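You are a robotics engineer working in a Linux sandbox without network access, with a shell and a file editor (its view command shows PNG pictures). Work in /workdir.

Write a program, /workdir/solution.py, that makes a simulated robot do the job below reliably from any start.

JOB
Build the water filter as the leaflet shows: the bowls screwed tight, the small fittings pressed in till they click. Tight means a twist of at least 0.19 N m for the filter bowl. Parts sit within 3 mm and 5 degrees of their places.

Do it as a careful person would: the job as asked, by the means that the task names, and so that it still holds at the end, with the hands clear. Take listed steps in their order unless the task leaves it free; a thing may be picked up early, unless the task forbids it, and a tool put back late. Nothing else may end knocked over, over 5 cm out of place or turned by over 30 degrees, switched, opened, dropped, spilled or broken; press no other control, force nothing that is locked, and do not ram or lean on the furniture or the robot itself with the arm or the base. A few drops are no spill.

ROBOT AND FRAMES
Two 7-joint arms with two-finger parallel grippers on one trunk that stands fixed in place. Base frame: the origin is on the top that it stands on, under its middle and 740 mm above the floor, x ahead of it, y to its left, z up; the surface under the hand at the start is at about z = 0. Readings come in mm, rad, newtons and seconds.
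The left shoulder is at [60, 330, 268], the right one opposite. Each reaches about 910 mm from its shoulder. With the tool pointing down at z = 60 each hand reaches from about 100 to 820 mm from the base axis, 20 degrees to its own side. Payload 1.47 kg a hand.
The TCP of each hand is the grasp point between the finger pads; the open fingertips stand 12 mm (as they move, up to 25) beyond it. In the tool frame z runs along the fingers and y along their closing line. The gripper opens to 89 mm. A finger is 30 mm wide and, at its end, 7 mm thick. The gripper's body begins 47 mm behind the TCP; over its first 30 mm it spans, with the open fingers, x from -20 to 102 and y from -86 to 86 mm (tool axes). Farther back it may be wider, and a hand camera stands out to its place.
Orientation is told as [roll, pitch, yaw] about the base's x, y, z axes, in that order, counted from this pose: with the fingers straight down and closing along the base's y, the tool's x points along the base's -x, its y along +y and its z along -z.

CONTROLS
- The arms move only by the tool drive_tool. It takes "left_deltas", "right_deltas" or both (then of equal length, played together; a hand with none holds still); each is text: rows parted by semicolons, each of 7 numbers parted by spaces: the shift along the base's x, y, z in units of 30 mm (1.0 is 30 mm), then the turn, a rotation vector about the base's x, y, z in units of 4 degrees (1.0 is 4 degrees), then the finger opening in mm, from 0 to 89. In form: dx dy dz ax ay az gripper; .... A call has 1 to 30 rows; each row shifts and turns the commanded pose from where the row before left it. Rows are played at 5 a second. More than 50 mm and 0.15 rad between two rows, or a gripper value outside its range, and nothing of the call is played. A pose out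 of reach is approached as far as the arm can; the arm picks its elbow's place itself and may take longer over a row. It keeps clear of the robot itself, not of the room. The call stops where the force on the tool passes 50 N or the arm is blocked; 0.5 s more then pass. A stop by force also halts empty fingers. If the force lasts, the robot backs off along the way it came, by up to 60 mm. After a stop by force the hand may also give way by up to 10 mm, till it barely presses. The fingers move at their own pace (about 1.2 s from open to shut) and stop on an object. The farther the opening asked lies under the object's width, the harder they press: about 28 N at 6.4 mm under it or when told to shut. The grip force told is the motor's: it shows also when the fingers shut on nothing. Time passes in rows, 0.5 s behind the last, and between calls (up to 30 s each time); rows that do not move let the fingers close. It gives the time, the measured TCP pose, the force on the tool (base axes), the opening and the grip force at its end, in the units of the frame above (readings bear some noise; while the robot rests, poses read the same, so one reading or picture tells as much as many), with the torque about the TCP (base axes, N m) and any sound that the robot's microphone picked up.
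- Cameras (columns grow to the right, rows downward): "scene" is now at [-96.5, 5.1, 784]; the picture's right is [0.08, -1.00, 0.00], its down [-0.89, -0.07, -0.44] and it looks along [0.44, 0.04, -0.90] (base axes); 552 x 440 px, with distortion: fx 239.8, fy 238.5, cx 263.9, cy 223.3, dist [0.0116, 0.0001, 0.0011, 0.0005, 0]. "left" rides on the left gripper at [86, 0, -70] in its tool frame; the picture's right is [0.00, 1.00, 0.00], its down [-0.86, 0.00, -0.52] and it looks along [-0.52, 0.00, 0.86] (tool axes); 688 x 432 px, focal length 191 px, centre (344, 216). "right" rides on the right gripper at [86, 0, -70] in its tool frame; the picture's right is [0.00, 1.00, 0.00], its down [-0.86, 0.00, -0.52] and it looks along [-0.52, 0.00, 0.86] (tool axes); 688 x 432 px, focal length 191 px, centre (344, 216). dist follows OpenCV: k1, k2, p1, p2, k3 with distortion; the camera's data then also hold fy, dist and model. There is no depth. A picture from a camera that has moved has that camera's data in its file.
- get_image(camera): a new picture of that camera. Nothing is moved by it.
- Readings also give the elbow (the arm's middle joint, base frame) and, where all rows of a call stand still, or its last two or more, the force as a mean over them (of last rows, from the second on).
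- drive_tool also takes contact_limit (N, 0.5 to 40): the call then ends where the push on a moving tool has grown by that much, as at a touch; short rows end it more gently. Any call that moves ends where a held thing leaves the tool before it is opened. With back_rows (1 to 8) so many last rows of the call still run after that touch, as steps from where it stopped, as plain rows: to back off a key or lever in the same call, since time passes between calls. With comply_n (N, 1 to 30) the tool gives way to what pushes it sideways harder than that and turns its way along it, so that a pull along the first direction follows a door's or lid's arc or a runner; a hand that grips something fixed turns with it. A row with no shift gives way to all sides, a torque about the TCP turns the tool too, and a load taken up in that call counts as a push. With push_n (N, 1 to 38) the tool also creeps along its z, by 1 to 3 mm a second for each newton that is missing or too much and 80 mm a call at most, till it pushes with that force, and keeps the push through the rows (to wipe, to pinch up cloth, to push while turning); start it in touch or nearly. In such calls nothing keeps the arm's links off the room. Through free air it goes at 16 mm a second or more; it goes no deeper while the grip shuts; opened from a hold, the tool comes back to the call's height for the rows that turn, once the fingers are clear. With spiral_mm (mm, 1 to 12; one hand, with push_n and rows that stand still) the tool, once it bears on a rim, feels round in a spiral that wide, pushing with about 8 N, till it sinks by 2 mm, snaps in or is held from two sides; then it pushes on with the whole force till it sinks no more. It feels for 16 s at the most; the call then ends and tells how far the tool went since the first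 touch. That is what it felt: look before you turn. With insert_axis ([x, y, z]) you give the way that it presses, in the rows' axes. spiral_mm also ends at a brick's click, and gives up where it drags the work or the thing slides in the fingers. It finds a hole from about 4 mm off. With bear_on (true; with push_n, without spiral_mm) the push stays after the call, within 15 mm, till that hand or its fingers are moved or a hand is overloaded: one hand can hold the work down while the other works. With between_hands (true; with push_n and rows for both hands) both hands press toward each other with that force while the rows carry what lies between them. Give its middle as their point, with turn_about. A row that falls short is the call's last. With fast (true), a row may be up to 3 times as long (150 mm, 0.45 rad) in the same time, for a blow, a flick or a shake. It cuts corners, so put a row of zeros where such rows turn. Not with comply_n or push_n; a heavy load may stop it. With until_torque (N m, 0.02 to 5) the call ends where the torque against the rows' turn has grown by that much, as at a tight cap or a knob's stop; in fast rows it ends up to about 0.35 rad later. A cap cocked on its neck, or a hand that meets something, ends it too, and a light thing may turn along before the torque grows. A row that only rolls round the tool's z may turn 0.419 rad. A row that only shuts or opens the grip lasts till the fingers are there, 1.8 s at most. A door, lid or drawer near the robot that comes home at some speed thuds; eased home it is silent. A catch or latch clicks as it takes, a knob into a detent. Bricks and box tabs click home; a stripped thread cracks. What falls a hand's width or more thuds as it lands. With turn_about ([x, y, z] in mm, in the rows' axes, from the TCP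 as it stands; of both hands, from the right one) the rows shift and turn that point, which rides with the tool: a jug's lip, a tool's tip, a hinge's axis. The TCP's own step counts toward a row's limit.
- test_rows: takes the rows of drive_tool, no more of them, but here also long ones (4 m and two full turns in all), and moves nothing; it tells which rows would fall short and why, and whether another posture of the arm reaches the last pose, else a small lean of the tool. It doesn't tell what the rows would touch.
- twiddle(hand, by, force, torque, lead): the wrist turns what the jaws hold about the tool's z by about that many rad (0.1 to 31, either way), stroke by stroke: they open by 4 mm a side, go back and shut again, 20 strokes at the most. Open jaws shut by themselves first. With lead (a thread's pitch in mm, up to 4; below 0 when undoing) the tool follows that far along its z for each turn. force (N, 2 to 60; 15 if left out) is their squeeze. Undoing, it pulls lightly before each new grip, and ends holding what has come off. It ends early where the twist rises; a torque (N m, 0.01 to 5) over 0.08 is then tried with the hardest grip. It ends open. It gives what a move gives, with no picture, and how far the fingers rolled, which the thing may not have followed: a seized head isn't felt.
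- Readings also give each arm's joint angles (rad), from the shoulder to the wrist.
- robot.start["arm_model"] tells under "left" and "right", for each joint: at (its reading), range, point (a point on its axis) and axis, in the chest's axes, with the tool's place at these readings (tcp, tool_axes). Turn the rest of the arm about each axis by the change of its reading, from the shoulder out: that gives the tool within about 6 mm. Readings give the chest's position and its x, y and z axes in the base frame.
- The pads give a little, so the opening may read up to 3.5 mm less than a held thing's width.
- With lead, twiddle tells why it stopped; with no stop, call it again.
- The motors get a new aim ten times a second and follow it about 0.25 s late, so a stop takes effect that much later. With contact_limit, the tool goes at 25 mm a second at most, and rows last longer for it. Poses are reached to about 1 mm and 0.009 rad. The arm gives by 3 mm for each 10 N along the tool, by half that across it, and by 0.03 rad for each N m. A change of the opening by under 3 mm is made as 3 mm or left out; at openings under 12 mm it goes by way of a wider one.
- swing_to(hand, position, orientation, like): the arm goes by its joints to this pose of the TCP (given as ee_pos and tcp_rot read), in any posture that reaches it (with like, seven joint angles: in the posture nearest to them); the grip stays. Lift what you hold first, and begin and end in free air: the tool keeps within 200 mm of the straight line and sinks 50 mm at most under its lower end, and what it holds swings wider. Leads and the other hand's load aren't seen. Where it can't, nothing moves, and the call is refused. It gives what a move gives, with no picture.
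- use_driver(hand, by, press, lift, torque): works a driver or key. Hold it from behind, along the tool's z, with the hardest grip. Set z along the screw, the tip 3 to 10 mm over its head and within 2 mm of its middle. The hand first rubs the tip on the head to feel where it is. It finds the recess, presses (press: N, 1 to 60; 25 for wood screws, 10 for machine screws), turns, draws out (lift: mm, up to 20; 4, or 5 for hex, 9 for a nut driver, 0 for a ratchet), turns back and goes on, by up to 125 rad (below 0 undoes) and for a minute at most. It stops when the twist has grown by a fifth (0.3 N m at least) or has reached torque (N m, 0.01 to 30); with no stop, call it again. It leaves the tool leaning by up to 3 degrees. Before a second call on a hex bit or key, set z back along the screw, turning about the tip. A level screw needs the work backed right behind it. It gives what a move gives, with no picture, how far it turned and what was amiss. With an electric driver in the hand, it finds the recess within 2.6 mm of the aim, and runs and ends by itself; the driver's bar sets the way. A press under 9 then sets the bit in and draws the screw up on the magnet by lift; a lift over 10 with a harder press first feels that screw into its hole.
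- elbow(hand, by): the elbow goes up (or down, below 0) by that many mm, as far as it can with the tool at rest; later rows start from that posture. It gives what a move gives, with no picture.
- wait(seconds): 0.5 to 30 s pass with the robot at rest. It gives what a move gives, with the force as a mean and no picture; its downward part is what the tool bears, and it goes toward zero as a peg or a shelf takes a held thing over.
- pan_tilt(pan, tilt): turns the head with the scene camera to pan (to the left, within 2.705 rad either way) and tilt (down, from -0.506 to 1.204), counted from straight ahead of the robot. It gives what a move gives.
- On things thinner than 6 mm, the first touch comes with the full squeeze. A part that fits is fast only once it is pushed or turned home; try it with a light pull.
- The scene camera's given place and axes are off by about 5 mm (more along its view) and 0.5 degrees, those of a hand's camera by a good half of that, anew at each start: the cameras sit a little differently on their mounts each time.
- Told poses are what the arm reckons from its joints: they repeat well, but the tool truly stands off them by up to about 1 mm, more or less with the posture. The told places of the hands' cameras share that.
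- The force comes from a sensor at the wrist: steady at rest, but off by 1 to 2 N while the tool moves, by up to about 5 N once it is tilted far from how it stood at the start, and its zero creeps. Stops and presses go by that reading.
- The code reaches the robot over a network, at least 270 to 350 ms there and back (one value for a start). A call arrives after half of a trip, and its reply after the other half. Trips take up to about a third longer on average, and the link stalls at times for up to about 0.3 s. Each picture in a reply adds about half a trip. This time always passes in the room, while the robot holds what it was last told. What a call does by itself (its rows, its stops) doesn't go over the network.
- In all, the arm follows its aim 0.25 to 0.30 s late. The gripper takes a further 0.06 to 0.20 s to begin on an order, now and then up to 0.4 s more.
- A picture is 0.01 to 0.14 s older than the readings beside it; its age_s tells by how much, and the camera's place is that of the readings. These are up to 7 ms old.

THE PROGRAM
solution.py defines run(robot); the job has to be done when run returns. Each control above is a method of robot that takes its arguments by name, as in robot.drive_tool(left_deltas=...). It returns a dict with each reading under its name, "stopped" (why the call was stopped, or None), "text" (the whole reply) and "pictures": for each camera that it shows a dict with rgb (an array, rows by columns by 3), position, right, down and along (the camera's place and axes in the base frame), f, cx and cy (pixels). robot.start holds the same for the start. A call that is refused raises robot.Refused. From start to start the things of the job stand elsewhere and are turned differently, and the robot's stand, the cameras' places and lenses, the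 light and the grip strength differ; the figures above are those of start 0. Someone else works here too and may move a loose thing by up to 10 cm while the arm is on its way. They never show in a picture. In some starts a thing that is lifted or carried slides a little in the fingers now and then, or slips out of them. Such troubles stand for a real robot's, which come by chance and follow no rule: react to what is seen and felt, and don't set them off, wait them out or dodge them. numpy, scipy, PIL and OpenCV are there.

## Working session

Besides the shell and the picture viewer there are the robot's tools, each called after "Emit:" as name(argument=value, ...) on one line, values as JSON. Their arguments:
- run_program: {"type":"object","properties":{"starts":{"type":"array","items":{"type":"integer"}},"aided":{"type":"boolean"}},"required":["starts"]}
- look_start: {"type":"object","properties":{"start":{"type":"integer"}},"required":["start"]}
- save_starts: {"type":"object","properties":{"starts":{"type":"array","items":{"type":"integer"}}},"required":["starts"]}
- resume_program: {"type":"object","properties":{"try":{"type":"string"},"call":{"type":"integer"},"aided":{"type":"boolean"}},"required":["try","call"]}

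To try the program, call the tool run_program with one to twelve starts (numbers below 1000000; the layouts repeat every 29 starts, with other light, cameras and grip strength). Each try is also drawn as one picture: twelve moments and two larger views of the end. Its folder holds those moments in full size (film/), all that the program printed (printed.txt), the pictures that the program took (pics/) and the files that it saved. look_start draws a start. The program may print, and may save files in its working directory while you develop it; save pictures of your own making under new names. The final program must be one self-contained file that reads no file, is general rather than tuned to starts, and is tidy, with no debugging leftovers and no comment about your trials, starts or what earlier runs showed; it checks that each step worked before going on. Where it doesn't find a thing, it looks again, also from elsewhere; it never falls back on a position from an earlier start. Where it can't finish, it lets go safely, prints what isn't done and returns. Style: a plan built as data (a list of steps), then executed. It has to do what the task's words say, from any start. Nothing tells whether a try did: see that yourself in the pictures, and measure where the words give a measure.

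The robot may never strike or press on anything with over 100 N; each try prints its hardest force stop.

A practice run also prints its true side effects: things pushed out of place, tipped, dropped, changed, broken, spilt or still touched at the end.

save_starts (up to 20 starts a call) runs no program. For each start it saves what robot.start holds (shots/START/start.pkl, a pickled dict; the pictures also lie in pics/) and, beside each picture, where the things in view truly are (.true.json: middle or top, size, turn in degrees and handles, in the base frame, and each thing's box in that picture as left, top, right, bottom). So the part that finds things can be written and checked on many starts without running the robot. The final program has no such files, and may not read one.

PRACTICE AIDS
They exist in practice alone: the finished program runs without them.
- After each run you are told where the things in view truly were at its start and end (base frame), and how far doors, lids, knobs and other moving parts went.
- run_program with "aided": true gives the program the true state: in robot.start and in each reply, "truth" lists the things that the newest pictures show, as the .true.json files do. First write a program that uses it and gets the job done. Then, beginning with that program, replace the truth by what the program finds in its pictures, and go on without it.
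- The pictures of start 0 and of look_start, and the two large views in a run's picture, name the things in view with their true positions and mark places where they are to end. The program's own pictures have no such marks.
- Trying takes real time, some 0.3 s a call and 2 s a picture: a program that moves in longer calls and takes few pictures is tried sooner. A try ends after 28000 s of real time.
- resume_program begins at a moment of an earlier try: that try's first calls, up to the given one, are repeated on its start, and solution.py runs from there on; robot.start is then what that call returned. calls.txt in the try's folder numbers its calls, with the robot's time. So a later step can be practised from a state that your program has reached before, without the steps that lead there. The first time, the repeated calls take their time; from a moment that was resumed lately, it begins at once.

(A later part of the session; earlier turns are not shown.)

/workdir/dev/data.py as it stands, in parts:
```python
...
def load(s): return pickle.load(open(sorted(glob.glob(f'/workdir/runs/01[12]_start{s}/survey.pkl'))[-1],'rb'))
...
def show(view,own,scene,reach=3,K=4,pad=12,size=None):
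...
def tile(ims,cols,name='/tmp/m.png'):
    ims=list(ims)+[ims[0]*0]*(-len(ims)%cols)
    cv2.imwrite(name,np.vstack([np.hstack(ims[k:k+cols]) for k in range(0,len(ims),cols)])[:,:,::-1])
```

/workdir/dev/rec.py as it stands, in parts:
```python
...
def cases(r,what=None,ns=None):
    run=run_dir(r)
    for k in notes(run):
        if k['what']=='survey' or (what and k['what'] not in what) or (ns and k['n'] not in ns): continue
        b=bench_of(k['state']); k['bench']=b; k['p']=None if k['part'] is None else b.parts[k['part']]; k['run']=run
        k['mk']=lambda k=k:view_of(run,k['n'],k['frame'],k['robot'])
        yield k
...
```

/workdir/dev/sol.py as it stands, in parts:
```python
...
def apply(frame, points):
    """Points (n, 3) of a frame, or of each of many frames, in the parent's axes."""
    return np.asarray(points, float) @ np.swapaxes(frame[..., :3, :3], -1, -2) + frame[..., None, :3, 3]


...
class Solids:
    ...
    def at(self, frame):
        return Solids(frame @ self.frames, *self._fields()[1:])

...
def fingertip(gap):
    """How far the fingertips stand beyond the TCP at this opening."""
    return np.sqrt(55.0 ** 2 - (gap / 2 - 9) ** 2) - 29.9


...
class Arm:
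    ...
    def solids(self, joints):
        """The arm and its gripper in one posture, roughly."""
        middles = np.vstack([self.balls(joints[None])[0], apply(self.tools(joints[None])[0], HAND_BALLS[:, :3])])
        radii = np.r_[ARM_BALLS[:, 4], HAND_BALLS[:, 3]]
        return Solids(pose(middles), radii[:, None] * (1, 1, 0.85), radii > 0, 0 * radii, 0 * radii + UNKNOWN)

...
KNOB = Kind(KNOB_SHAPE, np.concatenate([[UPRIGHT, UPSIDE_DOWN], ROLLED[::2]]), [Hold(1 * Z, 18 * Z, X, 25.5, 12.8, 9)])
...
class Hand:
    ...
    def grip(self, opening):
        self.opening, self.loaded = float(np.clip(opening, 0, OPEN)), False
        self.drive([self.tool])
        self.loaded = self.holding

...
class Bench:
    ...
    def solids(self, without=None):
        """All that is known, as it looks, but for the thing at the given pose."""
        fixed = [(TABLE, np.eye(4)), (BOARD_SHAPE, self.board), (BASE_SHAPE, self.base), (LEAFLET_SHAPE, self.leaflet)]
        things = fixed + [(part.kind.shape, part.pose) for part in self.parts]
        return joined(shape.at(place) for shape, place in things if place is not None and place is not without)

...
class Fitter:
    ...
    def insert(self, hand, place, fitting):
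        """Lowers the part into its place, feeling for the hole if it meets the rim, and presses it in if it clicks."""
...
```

View /tmp/m.png

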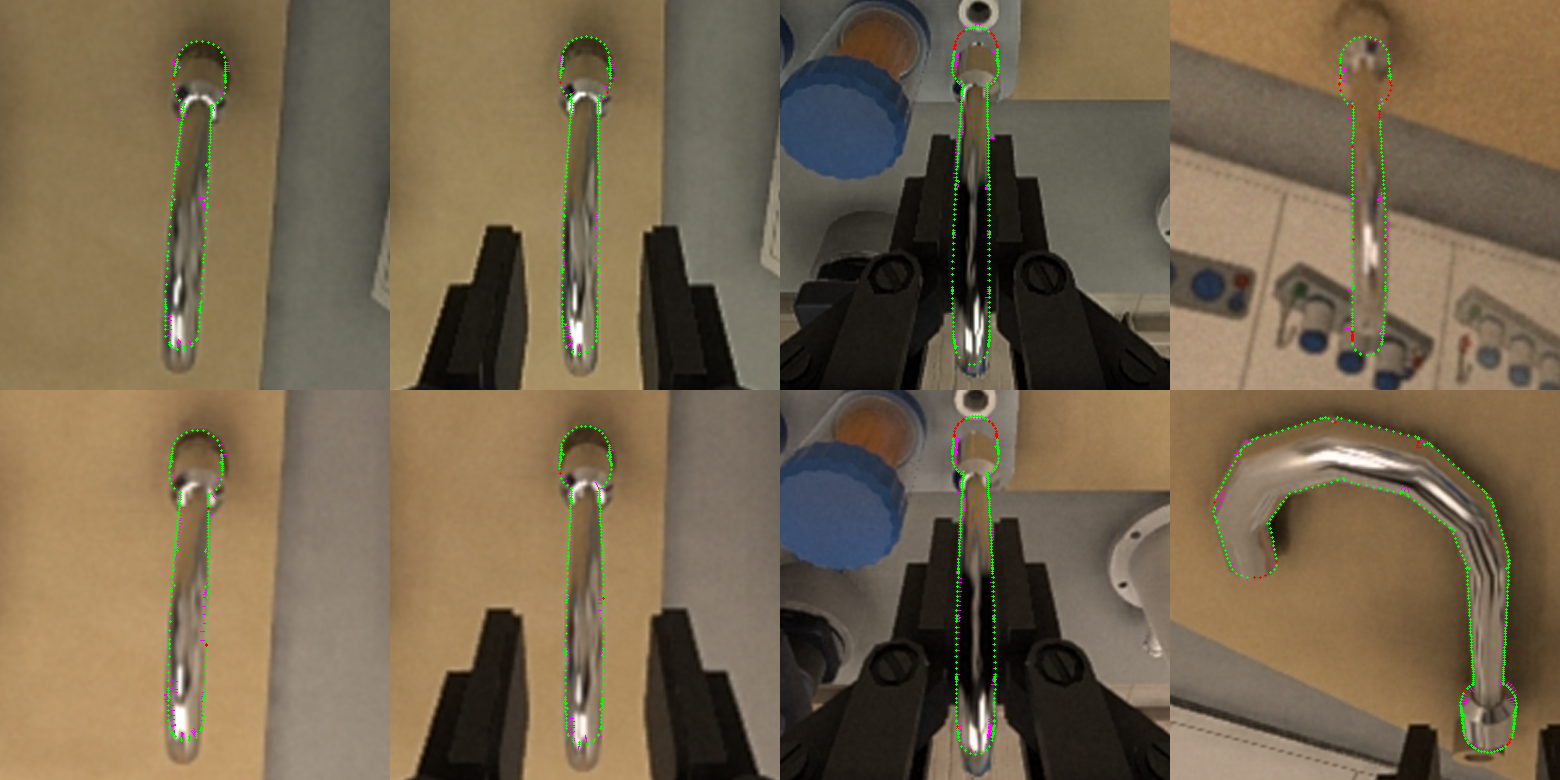

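```bash
cd /workdir; cat > dev/t_g.py <<'EOF'
import sys; sys.path.insert(0,'/workdir/dev')
from rec import *
import re
for run in sorted(glob.glob('/workdir/runs/017_*')):
    seen=set(); L={int(l.split()[0]):l for l in open(run+'/log.txt') if l[0].isdigit()}
    for k in cases(os.path.basename(run),['in_hand']):
        p=k['p']
        if 'cartr' not in p.name and p.name!='bowl': continue
        key=(p.name,k['n']//14)
        if (p.name,k['n']//14-1) in seen or key in seen: continue
        seen.add(key); kind=p.kind; H=k['held']; hold=kind.holds[0]
        line=apply(H,np.linspace(hold.start,hold.end,60)); tip=fingertip(hold.width); x,_,z=line.T
        ins=np.minimum(np.minimum(15-abs(x),tip-z),z-tip+31); on=line[ins>0]
        if not len(on): on=line[[ins.argmax()]]
        c=apply(H,[kind.centre])[0]
        F=[re.search(r'F\[(.*?)\]',L[n]) for n in range(k['n']-5,k['n']) if n in L]; F=[f[1].split()[2] for f in F if f]
        if 'black' in p.name or 'orange' in p.name: print(run[-2:],k['n'],p.name[:6],'cover %.0f deep %.1f lever %.0f'%(np.linalg.norm(on[0]-on[-1]),ins.max(),np.linalg.norm(on.mean(0)-c)),F)
EOF
OMP_NUM_THREADS=1 python3 dev/t_g.py; grep -A14 "\[550\] MOVE spout" runs/017_start51/brief.txt | tail -3 | cut -c1-150;  tail -22 runs/017_start51/brief.txt | grep -v "sight\|round" | cut -c1-150; python3 - <<'EOF'
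import json,glob
for s in range(0,29,3):
    for f in glob.glob(f'/workdir/shots/{s}/pics/*scene*.true.json'):
        t=json.load(open(f)); t=t if isinstance(t,list) else t.get('things',t)
        print(s,[(x['centre'],x['yaw'],x.get('tilt')) for x in t if 'spout' in x['name']],[(x['centre'],x['yaw']) for x in t if 'base' in x['name']])
EOF
```

```text
30 51 black  cover 30 deep 14.7 lever 14 ['0.3', '0.4', '-0.5', '-0.3']
30 118 orange cover 68 deep 6.0 lever 0 ['-0.2', '-1.4', '-0.4', '-0.7']
30 190 orange cover 21 deep 7.8 lever 0 ['-0.9', '-1.2', '-1.4', '-1.6']
32 56 black  cover 29 deep 10.6 lever 19 ['0.2', '-0.5', '-0.2', '-0.2']
32 110 orange cover 30 deep 14.5 lever 17 ['0.2', '0.2', '-0.4', '-0.4']
34 52 black  cover 30 deep 14.6 lever 14 ['0.1', '0.3', '-0.4', '-0.2']
34 114 orange cover 30 deep 9.5 lever 19 ['-0.1', '0.', '-1.3', '-0.5']
37 51 black  cover 30 deep 14.9 lever 15 ['0.5', '0.4', '-0.3', '-0.2']
37 111 orange cover 30 deep 14.9 lever 15 ['0.', '0.2', '-0.8', '-0.8']
50 49 black  cover 29 deep 14.8 lever 15 ['0.', '0.3', '-0.5', '-0.4']
50 107 orange cover 31 deep 12.4 lever 7 ['0.9', '1.1', '0.1', '-0.4']
51 51 black  cover 30 deep 14.7 lever 14 ['0.', '0.1', '-0.7', '-0.7']
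51 109 orange cover 31 deep 12.8 lever 6 ['-0.2', '0.', '-1.2', '-1.']
55 85 orange cover 25 deep 9.1 lever 0 ['-0.1', '0.1', '-0.3', '-1.5']
55 152 black  cover 18 deep 9.6 lever 25 ['-0.4', '-4.5', '-1.', '-1.8']
55 222 black  cover 24 deep 9.9 lever 22 ['-0.1', '0.1', '-4.4', '-1.4']
56 51 black  cover 31 deep 13.0 lever 5 ['-0.1', '-0.2', '-1.1', '-0.6']
56 107 orange cover 29 deep 10.1 lever 0 ['0.8', '0.9', '0.3', '0.7']
[614] SURVEY 8 base [195.9 -14.4   8. ] leaflet True | spout err[ 0.5  1.1 -0.5] tilt88/88
[614] MOVE spout right 36>52@-60 cam low w 9.5 [408. 378.   9.] -> [ 353. -100.   10.] via t1395 cpu143
[619]   recheck  0.73/306 [ 0.8 -0.  -0.3][-0.3 -0.3 -0.3] err[ 1.3  1.1 -0.8] tilt88/88
[619]   recheck  0.73/306 [ 0.8 -0.  -0.3][-0.3 -0.3 -0.3] err[ 1.3  1.1 -0.8] tilt88/88
[623]   recheck  0.76/335 [ 0.2  0.2 -0.4][-0.4 -0.7  0.3] err[ 1.3  1.1 -0.9] tilt88/88
[626]   grip gap 9.9 off [-0.2  1.1  0.4] F [ 0.6 -0.6 -0.1]
[630]   in_hand 0.83/338 [-0.5  0.  -0.1][ 0.  -0.2 -0.1] err[-0.3 -0.  -1.4] tilt0/0
[633]   in_hand 0.80/338 [-0.   0.1  0.2][ 0.1  0.4 -0. ] err[-0.2  0.4 -1. ] tilt1/0
[635]   down [-0.  -0.1 -0. ] F [ 0.7 -0.7  0.1] gap 9.9 []
[640]   recheck  0.60/164 [-1.4 -0.8  0. ][ 1.6 -0.9  0.9] err[-0.7  0.7 -0.9] tilt2/2
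[640] MOVE spout right 27>30@-0 cam low w 9.5 [354. -99.  10.] -> [ 218. -154.   42.] final t1461 cpu144
[648]   recheck  0.73/212 [ 0.8 -0.  -0.1][-0.2  0.5 -1. ] err[-0.4 -0.3 -1.9] tilt2/2
[652]   recheck  0.62/223 [ 0.   0.5 -0.3][-0.5 -0.2 -0.4] err[-0.2  0.3 -1.5] tilt2/2
[655]   grip gap 9.5 off [-0.2 -0.1 -0.2] F [ 0.8 -0.6 -0.1]
[659]   in_hand 0.75/220 [ 0.1 -0.3 -0.1][-0.  -0.3  0. ] err[-1.5 -0.3 -1.9] tilt0/3
[662]   in_hand 0.75/220 [ 0.3 -0.3 -0.1][ 0. -0.  0.] err[-1.8  0.4 -1.7] tilt0/2
[664]   down [0.3 0.7 0.7] F [ 0.4 -0.6  1.4] gap 9.5 []
[665]   press [-0.9 -0.  -0.6] F [-3.1  0.3  1.2] gap 9.5 ['snap']
[670]   confirm  0.64/188 [ 0.4 -0.3 -1.4][-0.   0.1  0.3] err[ 1.  -0.4 -1.4] tilt0/0
[675] END t1526 cpu146 real2641 rss276
0 [([403.0, 23.0, 76.0], 0.0, 4)] [([246.0, 135.0, 39.0], -90.0)]
3 [([403.0, 23.0, 76.0], 0.0, 4)] [([246.0, 135.0, 39.0], -90.0)]
6 [([403.0, -27.0, 76.0], 0.0, 4)] [([246.0, 85.0, 39.0], -90.0)]
9 [([353.0, -127.0, 76.0], 0.0, 4)] [([196.0, -15.0, 39.0], -90.0)]
12 [([353.0, -127.0, 76.0], 0.0, 4)] [([196.0, -15.0, 39.0], -90.0)]
15 [([403.0, -77.0, 76.0], 0.0, 4)] [([246.0, 35.0, 39.0], -90.0)]
18 [([403.0, -77.0, 76.0], 0.0, 4)] [([246.0, 35.0, 39.0], -90.0)]
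21 [([353.0, -127.0, 76.0], 0.0, 4)] [([196.0, -15.0, 39.0], -90.0)]
24 [([403.0, -77.0, 76.0], 0.0, 4)] [([246.0, 35.0, 39.0], -90.0)]
27 [([403.0, 23.0, 76.0], 0.0, 4)] [([246.0, 135.0, 39.0], -90.0)]
```

```bash
cd /workdir; for r in runs/014_start* runs/017_start*; do echo -n "${r#runs/}: "; grep -E "contact_limit': 2[0-9].0\} rows(1[0-9]|[5-9]) " $r/log.txt | grep -v "20.0" | sed -E 's/.* F\[([^]]*)\].* gap([0-9.]+)\/([0-9.]+) (heard: [a-z]+)?.*/\2:\3 \4;/' | tr '\n' ' ' | sed 's/heard: //g'; echo -n " || "; grep " press " $r/brief.txt | sed -E 's/.*press \[ *[^ ]+ +[^ ]+ +([^ ]+) *\].*/\1/' | tr '\n' ' '; echo; done
```

```text
014_start0: 18.7:21.7 snap; 16.0:19.7 snap; 25.7:26.8 snap; 10.1:27.4 snap;  || -4.7 -2.5 -5.9 0.3 
014_start1:  || 
014_start22: 18.8:22.0 snap; 16.0:19.2 snap; 25.6:26.5 ; 10.1:28.3 ; 10.1:28.1 ; 10.1:27.9 ;  || -3.6 -2.7 -2.6 -2.4 -10.7 -11.8 
014_start3:  || 
014_start4: 18.7:21.9 snap; 16.1:21.4 ; 25.5:27.7 snap; 9.9:28.1 ; 9.9:27.6 ; 9.9:27.9 ;  || -2.8 -1.1 -6.2 -5.8 -8.7 -19.2 
014_start6: 18.9:21.7 snap; 16.1:21.7 snap; 25.7:21.0 ; 9.9:27.4 ; 10.5:28.1 ; 9.9:28.1 ; 9.9:27.7 ; 9.9:27.8 ; 9.9:27.7 ; 9.9:27.7 snap;  || -4.2 -1.2 -1.4 -5.1 -8.6 -6.8 -14.1 -20. -20.1 -11.6 
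017_start30: 18.8:21.6 ; 18.8:23.1 snap;  || 1.2 -3.8 
017_start32: 18.9:23.9 snap; 16.0:22.6 snap; 26.0:27.0 snap; 10.0:28.1 snap;  || -6.9 -1.2 -8.3 -1.2 
017_start34: 18.7:20.6 snap; 16.1:23.6 snap; 25.5:27.4 snap; 9.9:28.2 snap;  || -3.7 -0.5 -3.3 -2. 
017_start37: 18.7:21.6 snap; 16.0:21.7 snap; 25.2:26.8 snap; 9.9:27.6 ; 9.9:27.7 snap;  || -0.6 -0.8 0. -5.4 -1.4 
017_start50: 18.9:21.1 snap; 25.6:26.9 snap; 9.9:27.5 ; 10.2:27.6 ;  || -6.1 -0.9 -2.7 -6.2 -6.9 
017_start51: 18.6:20.5 snap; 16.0:22.7 snap; 25.5:26.5 snap; 9.5:28.1 snap;  || -3.3 -1.4 -4.7 -7.8 -0.6 
017_start55: 18.7:22.3 snap; 16.1:22.0 snap; 25.5:26.2 snap; 9.9:28.1 snap;  || -5.3 -0.7 -11.8 -1.8 
017_start56: 18.9:28.0 snap; 15.9:23.4 snap; 25.5:27.3 snap; 10.0:27.8 snap;  || -1.5 -1.5 0. -1. 
```

```bash
cd /workdir; cat src/b_robot.py | sed -n 1,75p; grep -n "def \|^class " src/a_geom.py src/b_robot.py | cut -d: -f3- | cut -c1-130
```

```text
# ---------------------------------------------------------------------------------------------------- the robot's build

TOOL_DOWN = np.diag([-1.0, 1.0, -1.0])
OPEN = 89.0
CAMERA_MOUNT = pose((86, 0, -70), np.column_stack([Y, (-0.85592, 0, -0.51712), (-0.51712, 0, 0.85592)]))
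MAST = post(0, 45, 52) + block((-75, 65), (-30, 30), (45, 160)) + rod((0, 0, 150), (-110, 0, 800), 38)

# Balls (link, x, y, z, radius) that cover the right arm standing straight up; the left one is its mirror image.
ARM_BALLS = np.array([
    (0, 0, 0, 265, 56), (1, 0, 70, 268, 58), (1, 0, 80, 320, 55), (1, 0, 65, 375, 55), (1, 0, 20, 410, 55),
    (1, 0, 0, 460, 52), (2, 10, 0, 510, 54), (2, 52, 15, 561, 54), (3, 52, -65, 561, 52), (3, 20, -70, 610, 52),
    (3, -15, -55, 655, 52), (3, -25, -10, 690, 50), (3, -25, 0, 735, 46), (4, -25, 0, 780, 46), (4, -25, -25, 820, 48),
    (4, -25, -52, 860, 46), (4, -25, -55, 903, 46), (5, -25, 0, 903, 48), (5, -63, 0, 903, 48), (5, -101, 0, 895, 46),
    (5, -65, 0, 935, 44), (5, -101, 0, 940, 45), (5, -101, 0, 980, 43)], float)
UPPER_ARM, FOREARM, WRIST = ARM_BALLS[:, 0] <= 2, ARM_BALLS[:, 0] >= 4, ARM_BALLS[:, 0] >= 5
SEEDS = np.array([(side * a, -0.5, -side * b, 2.1, -side * c, 1.3, 0) for side in (-1, 1) for a, b, c in
                  ((0.1, 0.1, 0), (0.6, 0.5, 0.3), (1.3, 0.9, 0.7), (0.3, 0.9, -0.8), (0, 0, 1.6))])
# The hand out to the side and the shoulder's bulge turned away from the work.
PARKED = np.array([-2.7, -0.1, 1.0, 1.95, 0.1, 1.55, 0])
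# Balls (x, y, z, radius) that cover a gripper at any opening, in the tool frame.
HAND_BALLS = np.array([(0, 0, 0, 30), (0, 0, -130, 50), (92, 0, -75, 27), (55, 0, -106, 18), (-38, 0, -102, 37)]
                      + [(x, side * y, z, radius) for side in (-1, 1) for x, y, z, radius in
                         ((12, 51, 11, 16), (-12, 51, 11, 16), (0, 52, -15, 24), (0, 66, -48, 28), (0, 36, -90, 44))], float)
# The robot keeps its grippers out of these cylinders (low, high, radius) round the foot of each arm.
GUARDS = ((0, 15, 63), (15, 250, 72), (22, 110, 79), (35, 95, 84))


def hand_clearance(tools, obstacles):
    """How far the gripper, at any opening, keeps from the obstacles at each of its poses."""
    return (obstacles.distance(apply(tools, HAND_BALLS[:, :3]), 110.0) - HAND_BALLS[:, 3]).min(-1)


def tool_turn(roll=0.0, pitch=0.0, yaw=0.0):
    return Rotation.from_euler("xyz", [roll, pitch, yaw]).as_matrix() @ TOOL_DOWN


def fingertip(gap):
    """How far the fingertips stand beyond the TCP at this opening."""
    return np.sqrt(55.0 ** 2 - (gap / 2 - 9) ** 2) - 29.9


def pads(gap):
    """The ends of the fingers in the tool frame."""
    tip, half = fingertip(gap), gap / 2
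    return joined(block((-15, 15), (side * half, side * (half + 7.5)), (tip - 38, tip), BLACK)
                  + block((-11, 11), (side * (half + 7), side * (half + 13)), (tip - 40, tip - 9), BLACK) for side in (-1, 1))


def finger_links(gap):
    tip, half = fingertip(gap), gap / 2
    crank = np.arcsin((half - 9) / 55) + 0.41
    pieces = []
    for side in (-1, 1):
        root, bend = (0, side * (half + 11), tip - 44), (0, side * (half + 22), tip - 56)
        knee = (0, side * (35 + 50 * np.sin(crank)), -91 + 50 * np.cos(crank))
        pieces += [rod(np.add(root, 17 * X), np.subtract(root, 17 * X), 8, BLACK), rod(root, (0, side * 20, -76), 9, BLACK),
                   rod(root, bend, 8, BLACK), rod(bend, knee, 8, BLACK), rod(knee, (0, side * 35, -91), 8, BLACK)]
    return joined(pieces)


def fingers(gap):
    return pads(gap) + finger_links(gap)


# The open fingertips as the hand's camera sees them; they tell where the camera truly sits.
OPEN_TIPS = joined(block((-13.27, 13.27), (side * 44.21, side * 46.21), (-25, 10.83), BLACK)
                   + block((-14.44, 14.44), (side * 46.21, side * 52.65), (-26, 12.25), BLACK)
                   + block((-14.44, 14.44), (side * 50.21, side * 53.56), (-26, 0), BLACK) for side in (-1, 1))
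PALM = joined([block((-20, 20), (-50, 50), (-80, -47)), block((-29, 29), (-51, 51), (-115, -70)), post(-160, -105, 43),
               block((-57, -28), (-19, 19), (-135, -79)), rod((82, 0, -88), (34, 0, -120), 8),
               block((-14, 14), (-16, 16), (-26, 0)).at(pose((85, 0, -69), CAMERA_MOUNT[:3, :3] @ rot(Z * np.pi / 2)))])


@cache
def hand_body(shut, wide):
class Trouble(Exception):
class Refusal(Trouble):
def unit(v):
def cross(a, b):
def rot(vector):
def rotvec(matrix):
def pose(place=(0, 0, 0), turn=np.eye(3)):
def inverse(frame):
def apply(frame, points):
def shifted(frame, by):
def turned(frame, vector, about):
def angle_between(a, b):
def axes_along(z, x=X):
def line_of_poses(start, end, step=25.0, turn_step=0.11):
def through(poses, **steps):
def least_turn(a, b):
class Solids:
    def __init__(self, frames=(), halves=(), round_=(), bores=(), colours=()):
    def _fields(self):
    def __len__(self):
    def __add__(self, other):
    def __getitem__(self, which):
    def at(self, frame):
    def grown(self, by):
    def painted(self, colour):
    def _depths(self, relative, points, which=slice(None)):
    def distance(self, points, enough=60.0):
    def clearance(self, frames, clusters, enough):
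    def cast(self, origin, rays):
    def outline(self, eye, spacing):
    def beads(self):
    def skin(self, spacing):
def clustered(points, radii=0.0, size=55.0):
def rod(start, end, radius, colour=UNKNOWN, bore=0.0):
def post(low, high, radius, colour=UNKNOWN, bore=0.0, at=(0, 0)):
def block(xs, ys, zs, colour=UNKNOWN):
def slab(half_x, half_y, zs, corner, colour):
def joined(pieces):
def note(*a, **k): pass  # DEV
def hand_clearance(tools, obstacles):
def tool_turn(roll=0.0, pitch=0.0, yaw=0.0):
def fingertip(gap):
def pads(gap):
def finger_links(gap):
def fingers(gap):
def hand_body(shut, wide):
class Arm:
    def __init__(self, model, chest):
    def links(self, joints):
    def tools(self, joints):
    def balls(self, joints):
    def solids(self, joints):
    def clearance(self, joints, obstacles, with_hand=False):
    def _correction(self, joints, targets):
    def room(self, joints):
    def postures(self, targets):
    def follow(self, joints, path):
    def awkwardness(self, wrists):
    def strain(self, joints):
def arms_of(readings):
```

```bash
cd /workdir; for r in 017_start30 017_start56 017_start34; do grep -E " g(10.5|7.50) " runs/$r/log.txt | sed -E 's/^([0-9]+) .*(g[0-9.]+) .*(gap[0-9.]+\/[0-9.]+).*/\1 \2 \3/' | tr '\n' ';' | cut -c1-500; echo; done; grep -E "^(427|428|436|437|438) " runs/017_start30/log.txt | cut -c1-330;  grep -A12 "MOVE flush" runs/017_start56/brief.txt | grep "MOVE\|grip" | cut -c1-120; grep  "MOVE flush" runs/017_start3[24]/brief.txt | cut -c1-150
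```

```text
418 g10.5 gap18.8/21.5;419 g10.5 gap18.8/21.1;420 g10.5 gap18.8/21.7;423 g10.5 gap18.8/21.4;426 g10.5 gap18.8/21.3;427 g10.5 gap18.8/21.0;428 g10.5 gap18.8/21.6;429 g10.5 gap18.8/21.2;432 g10.5 gap18.4/21.4;435 g10.5 gap18.4/21.6;436 g10.5 gap18.4/21.3;437 g10.5 gap18.8/21.0;438 g10.5 gap18.8/23.1;

367 g10.5 gap18.5/28.0;368 g10.5 gap18.5/27.8;369 g10.5 gap18.5/27.6;372 g10.5 gap18.5/27.7;375 g10.5 gap18.5/27.9;376 g10.5 gap18.5/27.9;377 g10.5 gap18.9/28.0;447 g7.50 gap15.9/22.8;448 g7.50 gap15.9/23.4;449 g7.50 gap15.9/23.2;450 g7.50 gap15.9/23.3;451 g7.50 gap15.9/23.3;454 g7.50 gap15.9/23.1;457 g7.50 gap15.9/23.4;458 g7.50 gap15.9/23.0;459 g7.50 gap15.9/23.4;460 g7.50 gap15.9/23.4;

393 g10.5 gap18.7/19.8;394 g10.5 gap18.7/20.2;395 g10.5 gap10.8/0.0;396 g10.5 gap10.8/0.0;397 g10.5 gap10.8/0.1;476 g10.5 gap18.7/19.4;477 g10.5 gap18.7/20.2;478 g10.5 gap18.7/19.3;481 g10.5 gap18.7/19.5;484 g10.5 gap18.7/19.0;485 g10.5 gap18.7/19.2;486 g10.5 gap18.7/20.6;556 g7.50 gap16.1/23.7;557 g7.50 gap16.1/23.6;558 g7.50 gap16.1/23.6;561 g7.50 gap16.1/23.1;564 g7.50 gap16.1/23.2;565 g7.50 gap16.1/24.0;566 g7.50 gap16.1/23.6;

427 t963 drive_tool right {'contact_limit': 4.0} rows16 g10.5 p[203.3 171.6  74.3] r[ -0.2 -45.6  15.4] F[-1.   0.1  1.4] M[-0.03, 0.0, -0.04] gap18.8/21.0 stopped in row 14 (right hand): the force on the tool changed by as much as was asked; the commanded pose now lies on the row's line, as far along as the tool got
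428 t966 drive_tool right {'contact_limit': 26.0} rows15 g10.5 p[203.  172.4  74. ] r[ -0.1 -46.3  14.8] F[-1.1 -0.3  2.9] M[-0.06, -0.06, -0.1] gap18.8/21.6 stopped in row 11 (right hand): the force on the tool changed by as much as was asked; the commanded pose now lies on the row's line, as far along as the tool got
436 t977 drive_tool right {'contact_limit': 4.0} rows17 g10.5 p[204.2 172.6  85.9] r[  0.1 -46.6  14.6] F[-1.2  0.2  1.3] M[-0.08, 0.03, -0.1] gap18.4/21.3 stopped in row 8 (right hand): the force on the tool changed by as much as was asked; the commanded pose now lies on the row's line, as far along as the tool got
437 t996 drive_tool right {'push_n': 9, 'spiral_mm': 4, 'insert_axis': [0, 0, -1]} rows1 g10.5 p[202.5 171.   74.6] r[ -1.3 -47.7  14.8] F[ 6.  -1.6  5.9] M[-0.04, -0.17, -0.15] gap18.8/21.0 the right tool went since the first touch: [-0.7, -1.3, -0.3]
438 t999 drive_tool right {'contact_limit': 26.0} rows15 g10.5 p[202.8 170.5  69.8] r[ -0.8 -48.2  14.7] F[-1.6  0.2  1.7] M[-0.03, -0.01, -0.1] gap18.8/23.1 heard: snap || stopped in row 12 (right hand): the force on the tool changed by as much as was asked; the commanded pose now lies on the row's line, as far along as the too
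[349] MOVE flush stopper left 52>38@30 cam up w 18.5 [292. 398.  17.] -> [222. 278.  42.] final t818 cpu48
[367]   grip gap 18.5 off [ 0.4 -0.2  0.1] F [0.4 0.4 1.6]
runs/017_start32/brief.txt:[336] MOVE flush stopper left 60>30@45 cam up w 18.5 [115. 480.   9.] -> [223. 277.  42.] final t779 cpu46
runs/017_start34/brief.txt:[377] MOVE flush stopper left 52>38@30 cam up w 18.5 [463. 350.   9.] -> [225. 175.  42.] final t820 cpu55
runs/017_start34/brief.txt:[432] MOVE flush stopper left 30>60@120 cam low w 9.0 [451. 443.  32.] -> [327. 429.   9.] via t920 cpu70
runs/017_start34/brief.txt:[462] MOVE flush stopper left 45>45@30 cam up w 18.5 [334. 432.   9.] -> [224. 176.  42.] final t982 cpu71
```

```bash
cd /workdir; cat > dev/t_k.py <<'EOF'
import sys; sys.path.insert(0,'/workdir/dev')
from rec import *
ims=[]
for r in ('017_start37','017_start51','017_start32','017_start34'):
    ks=[k for k in cases(r,['recheck','in_hand','confirm']) if 'knob' in k['p'].name]
    for k in (ks[1],ks[2],ks[-1]):
        v=k['mk'](); P=k['found'][0] if 'found' in k else max(k['fits'],key=lambda f:f[1])[0]
        ims.append(show(v,KNOB.shape.at(P),k['bench'].solids(k['p'].pose),2,size=250,pad=8))
print([t for t in k['truth'] if 'knob' in t['name']])
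tile(ims,6)
EOF
OMP_NUM_THREADS=1 python3 dev/t_k.py
```

```text
[{'name': 'flow knob', 'centre': [219.0, -105.0, 57.0], 'size': [26.0, 26.0, 22.0], 'yaw': 153.0, 'tilt': 0, 'foot_top_z': [46.0, 68.0]}]
```

View /tmp/m.png

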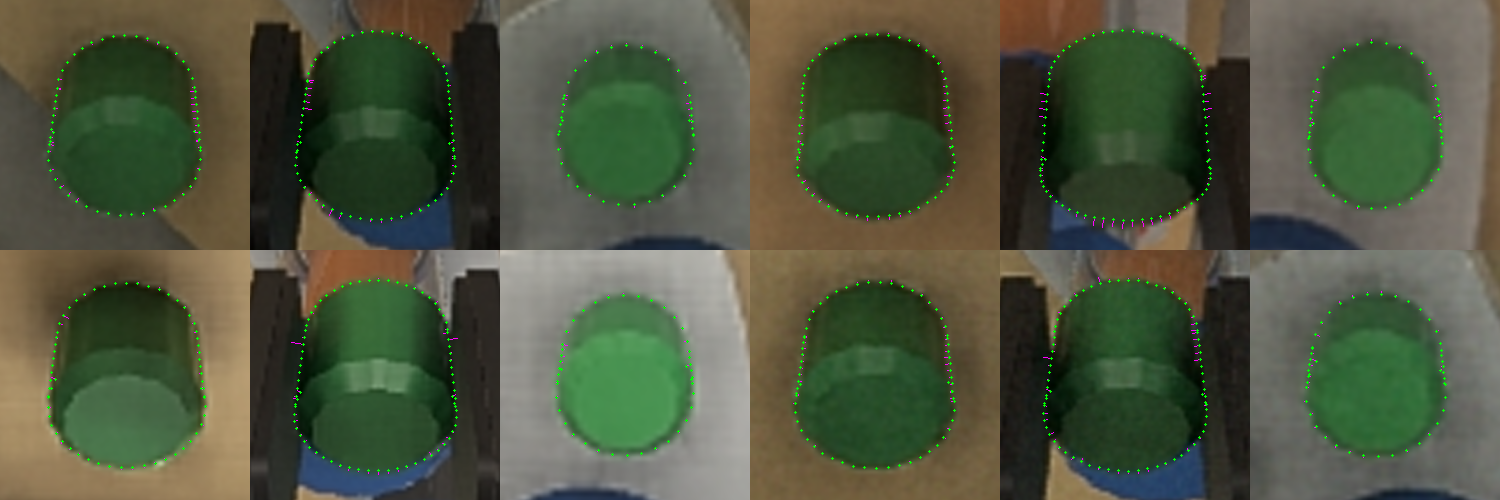

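```bash
cd /workdir
sed -n 75,135p src/b_robot.py; sed -n '/def cast/,/def outline/p' src/a_geom.py; cat dev/ed.py; cat dev/planall.sh; cat dev/plan.py | head -60
```

```text
def hand_body(shut, wide):
    """Clustered balls over the gripper as its fingers move between two openings, with an allowance round the palm."""
    tips, palm, beads = pads(shut).skin(10.0), PALM.skin(17.0), finger_links(wide).beads()
    tips, palm = np.vstack([pads(wide).skin(10.0), tips[tips[:, 2] > fingertip(shut) - 1]]), palm[PALM.distance(palm) > -0.5]
    return (clustered(np.vstack([tips, beads[:, :3]]), np.r_[np.zeros(len(tips)), beads[:, 3] + 2], 70.0)
            + clustered(palm, 7.0, 110.0))


class Arm:
    """Kinematics of one arm, for many postures (n, 7) at once."""

    def __init__(self, model, chest):
        self.zero = np.array(model["at"])
        self.low, self.high = np.array(model["range"]).T
        self.points = apply(chest, model["point"])
        self.axes = unit(np.array(model["axis"]) @ chest[:3, :3].T)
        self.tool = chest @ pose(model["tcp"], np.array(model["tool_axes"]).T)
        self.foot = self.points[0] * (1, 1, 0)
        self.column = post(0, 250, 54, at=self.foot[:2]) + post(0, 45, 66, at=self.foot[:2])
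        self.guard = joined(post(*size, at=self.foot[:2]) for size in GUARDS)
        self.skews = np.array([cross(axis, np.eye(3)).T for axis in self.axes])
        self.ball_links = ARM_BALLS[:, 0].astype(int)
        back = inverse(self.links(np.zeros((1, 7)))[0])[self.ball_links]
        upright = ARM_BALLS[:, 1:4] * (1, np.sign(self.axes[0, 2]), 1) + self.foot
        self.ball_places = apply(back, upright[:, None])[:, 0]

    def links(self, joints):
        """How each link is displaced (n, 7, 4, 4) from the model's posture."""
        by = (joints - self.zero)[..., None, None]
        turns = np.eye(3) + np.sin(by) * self.skews + (1 - np.cos(by)) * (self.skews @ self.skews)
        frames = pose(self.points - (turns @ self.points[..., None])[..., 0], turns)
        for k in range(1, 7):
            frames[:, k] = frames[:, k - 1] @ frames[:, k]
        return frames

    def tools(self, joints):
        return self.links(joints)[:, 6] @ self.tool

    def balls(self, joints):
        frames = self.links(joints)[:, self.ball_links]
        return (frames[..., :3, :3] @ self.ball_places[..., None])[..., 0] + frames[..., :3, 3]

    def solids(self, joints):
        """The arm and its gripper in one posture, roughly."""
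        middles = np.vstack([self.balls(joints[None])[0], apply(self.tools(joints[None])[0], HAND_BALLS[:, :3])])
        radii = np.r_[ARM_BALLS[:, 4], HAND_BALLS[:, 3]]
        return Solids(pose(middles), radii[:, None] * (1, 1, 0.85), radii > 0, 0 * radii, 0 * radii + UNKNOWN)

    def clearance(self, joints, obstacles, with_hand=False):
        """For each posture, how far the arm, and the gripper if asked, keep from the obstacles and from each other."""
        balls, tools = self.balls(joints), self.tools(joints)
        gaps = (obstacles.distance(np.swapaxes(balls[:, ~UPPER_ARM], 0, 1), 110.0).T - ARM_BALLS[~UPPER_ARM, 4]).min(1)
        if with_hand:
            gaps = np.minimum(gaps, hand_clearance(tools, obstacles))
        outer, radii = np.concatenate([balls[:, WRIST], apply(tools, HAND_BALLS[:, :3])], 1), np.r_[ARM_BALLS[WRIST, 4], HAND_BALLS[:, 3]]
        apart = np.linalg.norm(outer[:, :, None] - balls[:, None, UPPER_ARM], axis=3) - radii[:, None] - ARM_BALLS[UPPER_ARM, 4]
        return np.minimum(gaps, apart.min((1, 2)) - 3)

    def _correction(self, joints, targets):
        """The least change of the joints that takes the tool to the targets, and how far off it is in mm."""
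        frames = self.links(joints)
    def cast(self, origin, rays):
        """Where each ray first enters a solid, in lengths of the ray, and that solid's number (inf and -1 for none)."""
        heading, offsets = unit(rays.mean(0)), self.frames[:, :3, 3] - origin
        ranges, sizes = np.linalg.norm(offsets, axis=1) + 1e-9, np.linalg.norm(self.halves, axis=1)
        cone = np.arccos(min((unit(rays) @ heading).min(), 1)) + np.arcsin(np.minimum(sizes / ranges, 1))
        numbers = np.flatnonzero((ranges < sizes) | (np.arccos(np.clip(offsets @ heading / ranges, -1, 1)) < cone))
        if not len(numbers):
            return np.full(len(rays), np.inf), np.full(len(rays), -1)
        near = self[numbers]
        o = apply(inverse(near.frames), [origin]).reshape(1, -1, 3)
        d = (rays @ near.frames[:, :3, :3].transpose(1, 0, 2).reshape(3, -1)).reshape(len(rays), -1, 3)
        d[np.abs(d) < 1e-9] = 1e-9
        middle, half = -o / d, near.halves / np.abs(d)
        enter, leave = (np.moveaxis(bound, 2, 0) for bound in (middle - half, middle + half))
        enter, leave = np.maximum(np.maximum(*enter[:2]), enter[2]), np.minimum(np.minimum(*leave[:2]), leave[2])
        a = d[..., 0] ** 2 + d[..., 1] ** 2
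        b = (o[..., 0] * d[..., 0] + o[..., 1] * d[..., 1]) / a
        c = o[..., 0] ** 2 + o[..., 1] ** 2
        root = np.sqrt(np.maximum(b * b - (c - near.halves[:, 0] ** 2) / a, 0))
        enter = np.where(near.round, np.maximum(enter, -b - root), enter)
        leave = np.where(near.round, np.minimum(leave, -b + root), leave)
        root = np.sqrt(np.maximum(b * b - (c - near.bores ** 2) / a, 0))
        enter = np.where((near.bores > 0) & (np.abs(enter + b) < root), root - b, enter)
        enter = np.where((enter < leave) & (enter > 0), enter, np.inf)
        depth = enter.min(1)
        return depth, np.where(np.isfinite(depth), numbers[enter.argmin(1)], -1)

    def outline(self, eye, spacing):
def sub(f,a,b):
    s=open(f).read(); assert s.count(a)==1,(f,a[:60],s.count(a)); open(f,'w').write(s.replace(a,b))
def between(f,a,b,new):
    s=open(f).read(); i=s.index(a); j=s.index(b,i) if b else len(s); open(f,'w').write(s[:i]+new+s[j:])
A,B,C,D,E,F,G,H,I=['/workdir/src/'+n+'.py' for n in 'a_geom b_robot c_parts d_vision e_motion f_bench g_plan h_work i_job'.split()]
#!/bin/bash
cd /workdir/dev; export OMP_NUM_THREADS=1 OPENBLAS_NUM_THREADS=1
echo ${@:-$(seq 0 28)} | tr ' ' '\n' | xargs -P2 -n1 python3 plan.py > /tmp/plan.txt 2>&1; sort -n /tmp/plan.txt
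from data import *
import json,sys,time
NAMES={'filter bowl':BOWL,'orange cartridge':CARTRIDGES[ORANGE],'black cartridge':CARTRIDGES[BLACK],'white cartridge':CARTRIDGES[WHITE],'flush stopper':STOPPER,'inlet elbow':ELBOW,'flow knob':KNOB,'filter spout':SPOUT}
SEEN=pickle.load(open('seen.pkl','rb'))
class Fake:
    def __init__(s,st): s.start=st
def world(s,seed=0):
    rng=np.random.default_rng(seed+s); st=pickle.load(open(f'../shots/{s%29}/start.pkl','rb')); th={}
    for c in ['scene','left','right']:
        for t in json.load(open(f'../shots/{s%29}/pics/000_{c}.true.json'))['things']: th[(t['name'],tuple(t['centre']))]=t
    body=Body(Fake(st)); parts=[]; b=Bench(parts)
    for t in th.values():
        c=np.array(t['centre'],float); n=t['name']
        if 'base' in n: b.base=pose((c[0],c[1],8)); b.board=pose((c[0]+62,c[1],0))
        elif 'leaf' in n: R=rot(Z*(t['yaw']+90)*DEG); b.leaflet=pose(np.r_[c[:2],0]-96*R[:,0],R)
        elif n in NAMES:
            k=NAMES[n]
            if k is SPOUT: R=rot(Z*np.pi/2)@rot(-Y*t['tilt']*DEG)
            elif t['tilt']==0: R=rot(Z*(np.pi/2 if k is ELBOW else 0))
            elif t['tilt']==180: R=UPSIDE_DOWN
            elif k is ELBOW: R=rot(Z*rng.uniform(0,7))@[ON_SIDE,ON_OTHER_SIDE][rng.integers(2)]
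            else: R=rot(Z*(t['yaw']*DEG+np.pi*rng.integers(2)))@ON_SIDE
            P=pose(c-R@(k.middle+(1.85*Z if k is KNOB else 0)),R); parts.append(Part(n,k,P))
    if seed==0 and s in SEEN:
        b.base,b.board,b.leaflet,pp=SEEN[s]; parts[:]=[Part(n,NAMES[n],P) for n,P in pp]
    return body,b
def desc(m):
    A,B=m.start@m.grasp,m.goal@m.grasp
    return '%s%.0f>%.0f@%.0f h%.0f'%(m.hand.name[0],np.arccos(-A[2,2].clip(-1,1))/DEG,np.arccos(-B[2,2].clip(-1,1))/DEG,np.arctan2(-B[1,2],-B[0,2])/DEG,m.across[0,2,3])
STAGES=[[(CARTRIDGES[c],(*SEATS[c],44)) for c in (BLACK,WHITE,ORANGE)],*[[(BOWL,(*SEATS[c],40))] for c in (BLACK,WHITE,ORANGE)],[(STOPPER,(*RED_SOCKET,34))],[(ELBOW,(*BLUE_SOCKET,34))],[(KNOB,(*KNOB_SHAFT,38))],[(SPOUT,(*SPOUT_SOCKET,34))]]
import collections
WHY=collections.Counter(); _w=Planner._worked_out
def _wo(s,*a):
    m=_w(s,*a); WHY[s.why]+=1; return m
Planner._worked_out=_wo
class Sim(Fitter):
    def __init__(s,body,bench): s.body,s.bench,s.in_doubt,s.line,s.n=body,bench,False,'',0
    def carry_out(s,part,move,fitting):
        nm=part.name.split()[0 if 'cartr' in part.name else 1][:2]
        s.line+=' '+nm+':'+desc(move).split('@')[0]+('' if fitting not in (ON_A_TOP,IN_A_HOLDER) else '%s(%d,%d)'%('UP' if move.goal[2,2]>.9 else 'BED',*move.goal[:2,3]))
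        part.pose=move.goal; s.body.active=move.hand; part.clicked=fitting.clicks; s.n+=1
    def push_aside(s,part,move):
        s.line+=' PUSH:'+desc(move).split('@')[0]+'%s'%(move.goal-move.start)[:2,3].round(); part.pose=move.goal; s.n+=1
    def recheck(s,*a): pass
    def confirm(s,*a): pass
    def screw_tight(s,*a): pass
Hand.look=lambda s:None
def solve(s,seed=0):
    body,b=world(s,seed); f=Sim(body,b); t00=time.process_time(); WHY.clear()
    for stage in PLAN:
        n0=f.n
        while steps:=[st for st in still_open(b,stage) if any(p.kind is st.kind for p in b.loose())]:
            try:
                advance(f,steps)
                if f.n-n0>4+len(stage): raise Trouble('loop')
            except Trouble as e:
                st=steps[0]; p=min((p for p in b.loose() if p.kind is st.kind),key=lambda p:np.linalg.norm(p.pose[:3,3]-b.base[:3,3])); f.line+=' FAIL(%s %s)'%(st.name,p.pose[:2,3].round()); p.seat=pose(st.place); b.put_base(b.base); n0=f.n
    print(f'{s}: n{len(b.parts)}',f.line,'t%.0f'%(time.process_time()-t00),flush=True)
if __name__=='__main__':
    for s in map(int,sys.argv[1:]): solve(s)
```

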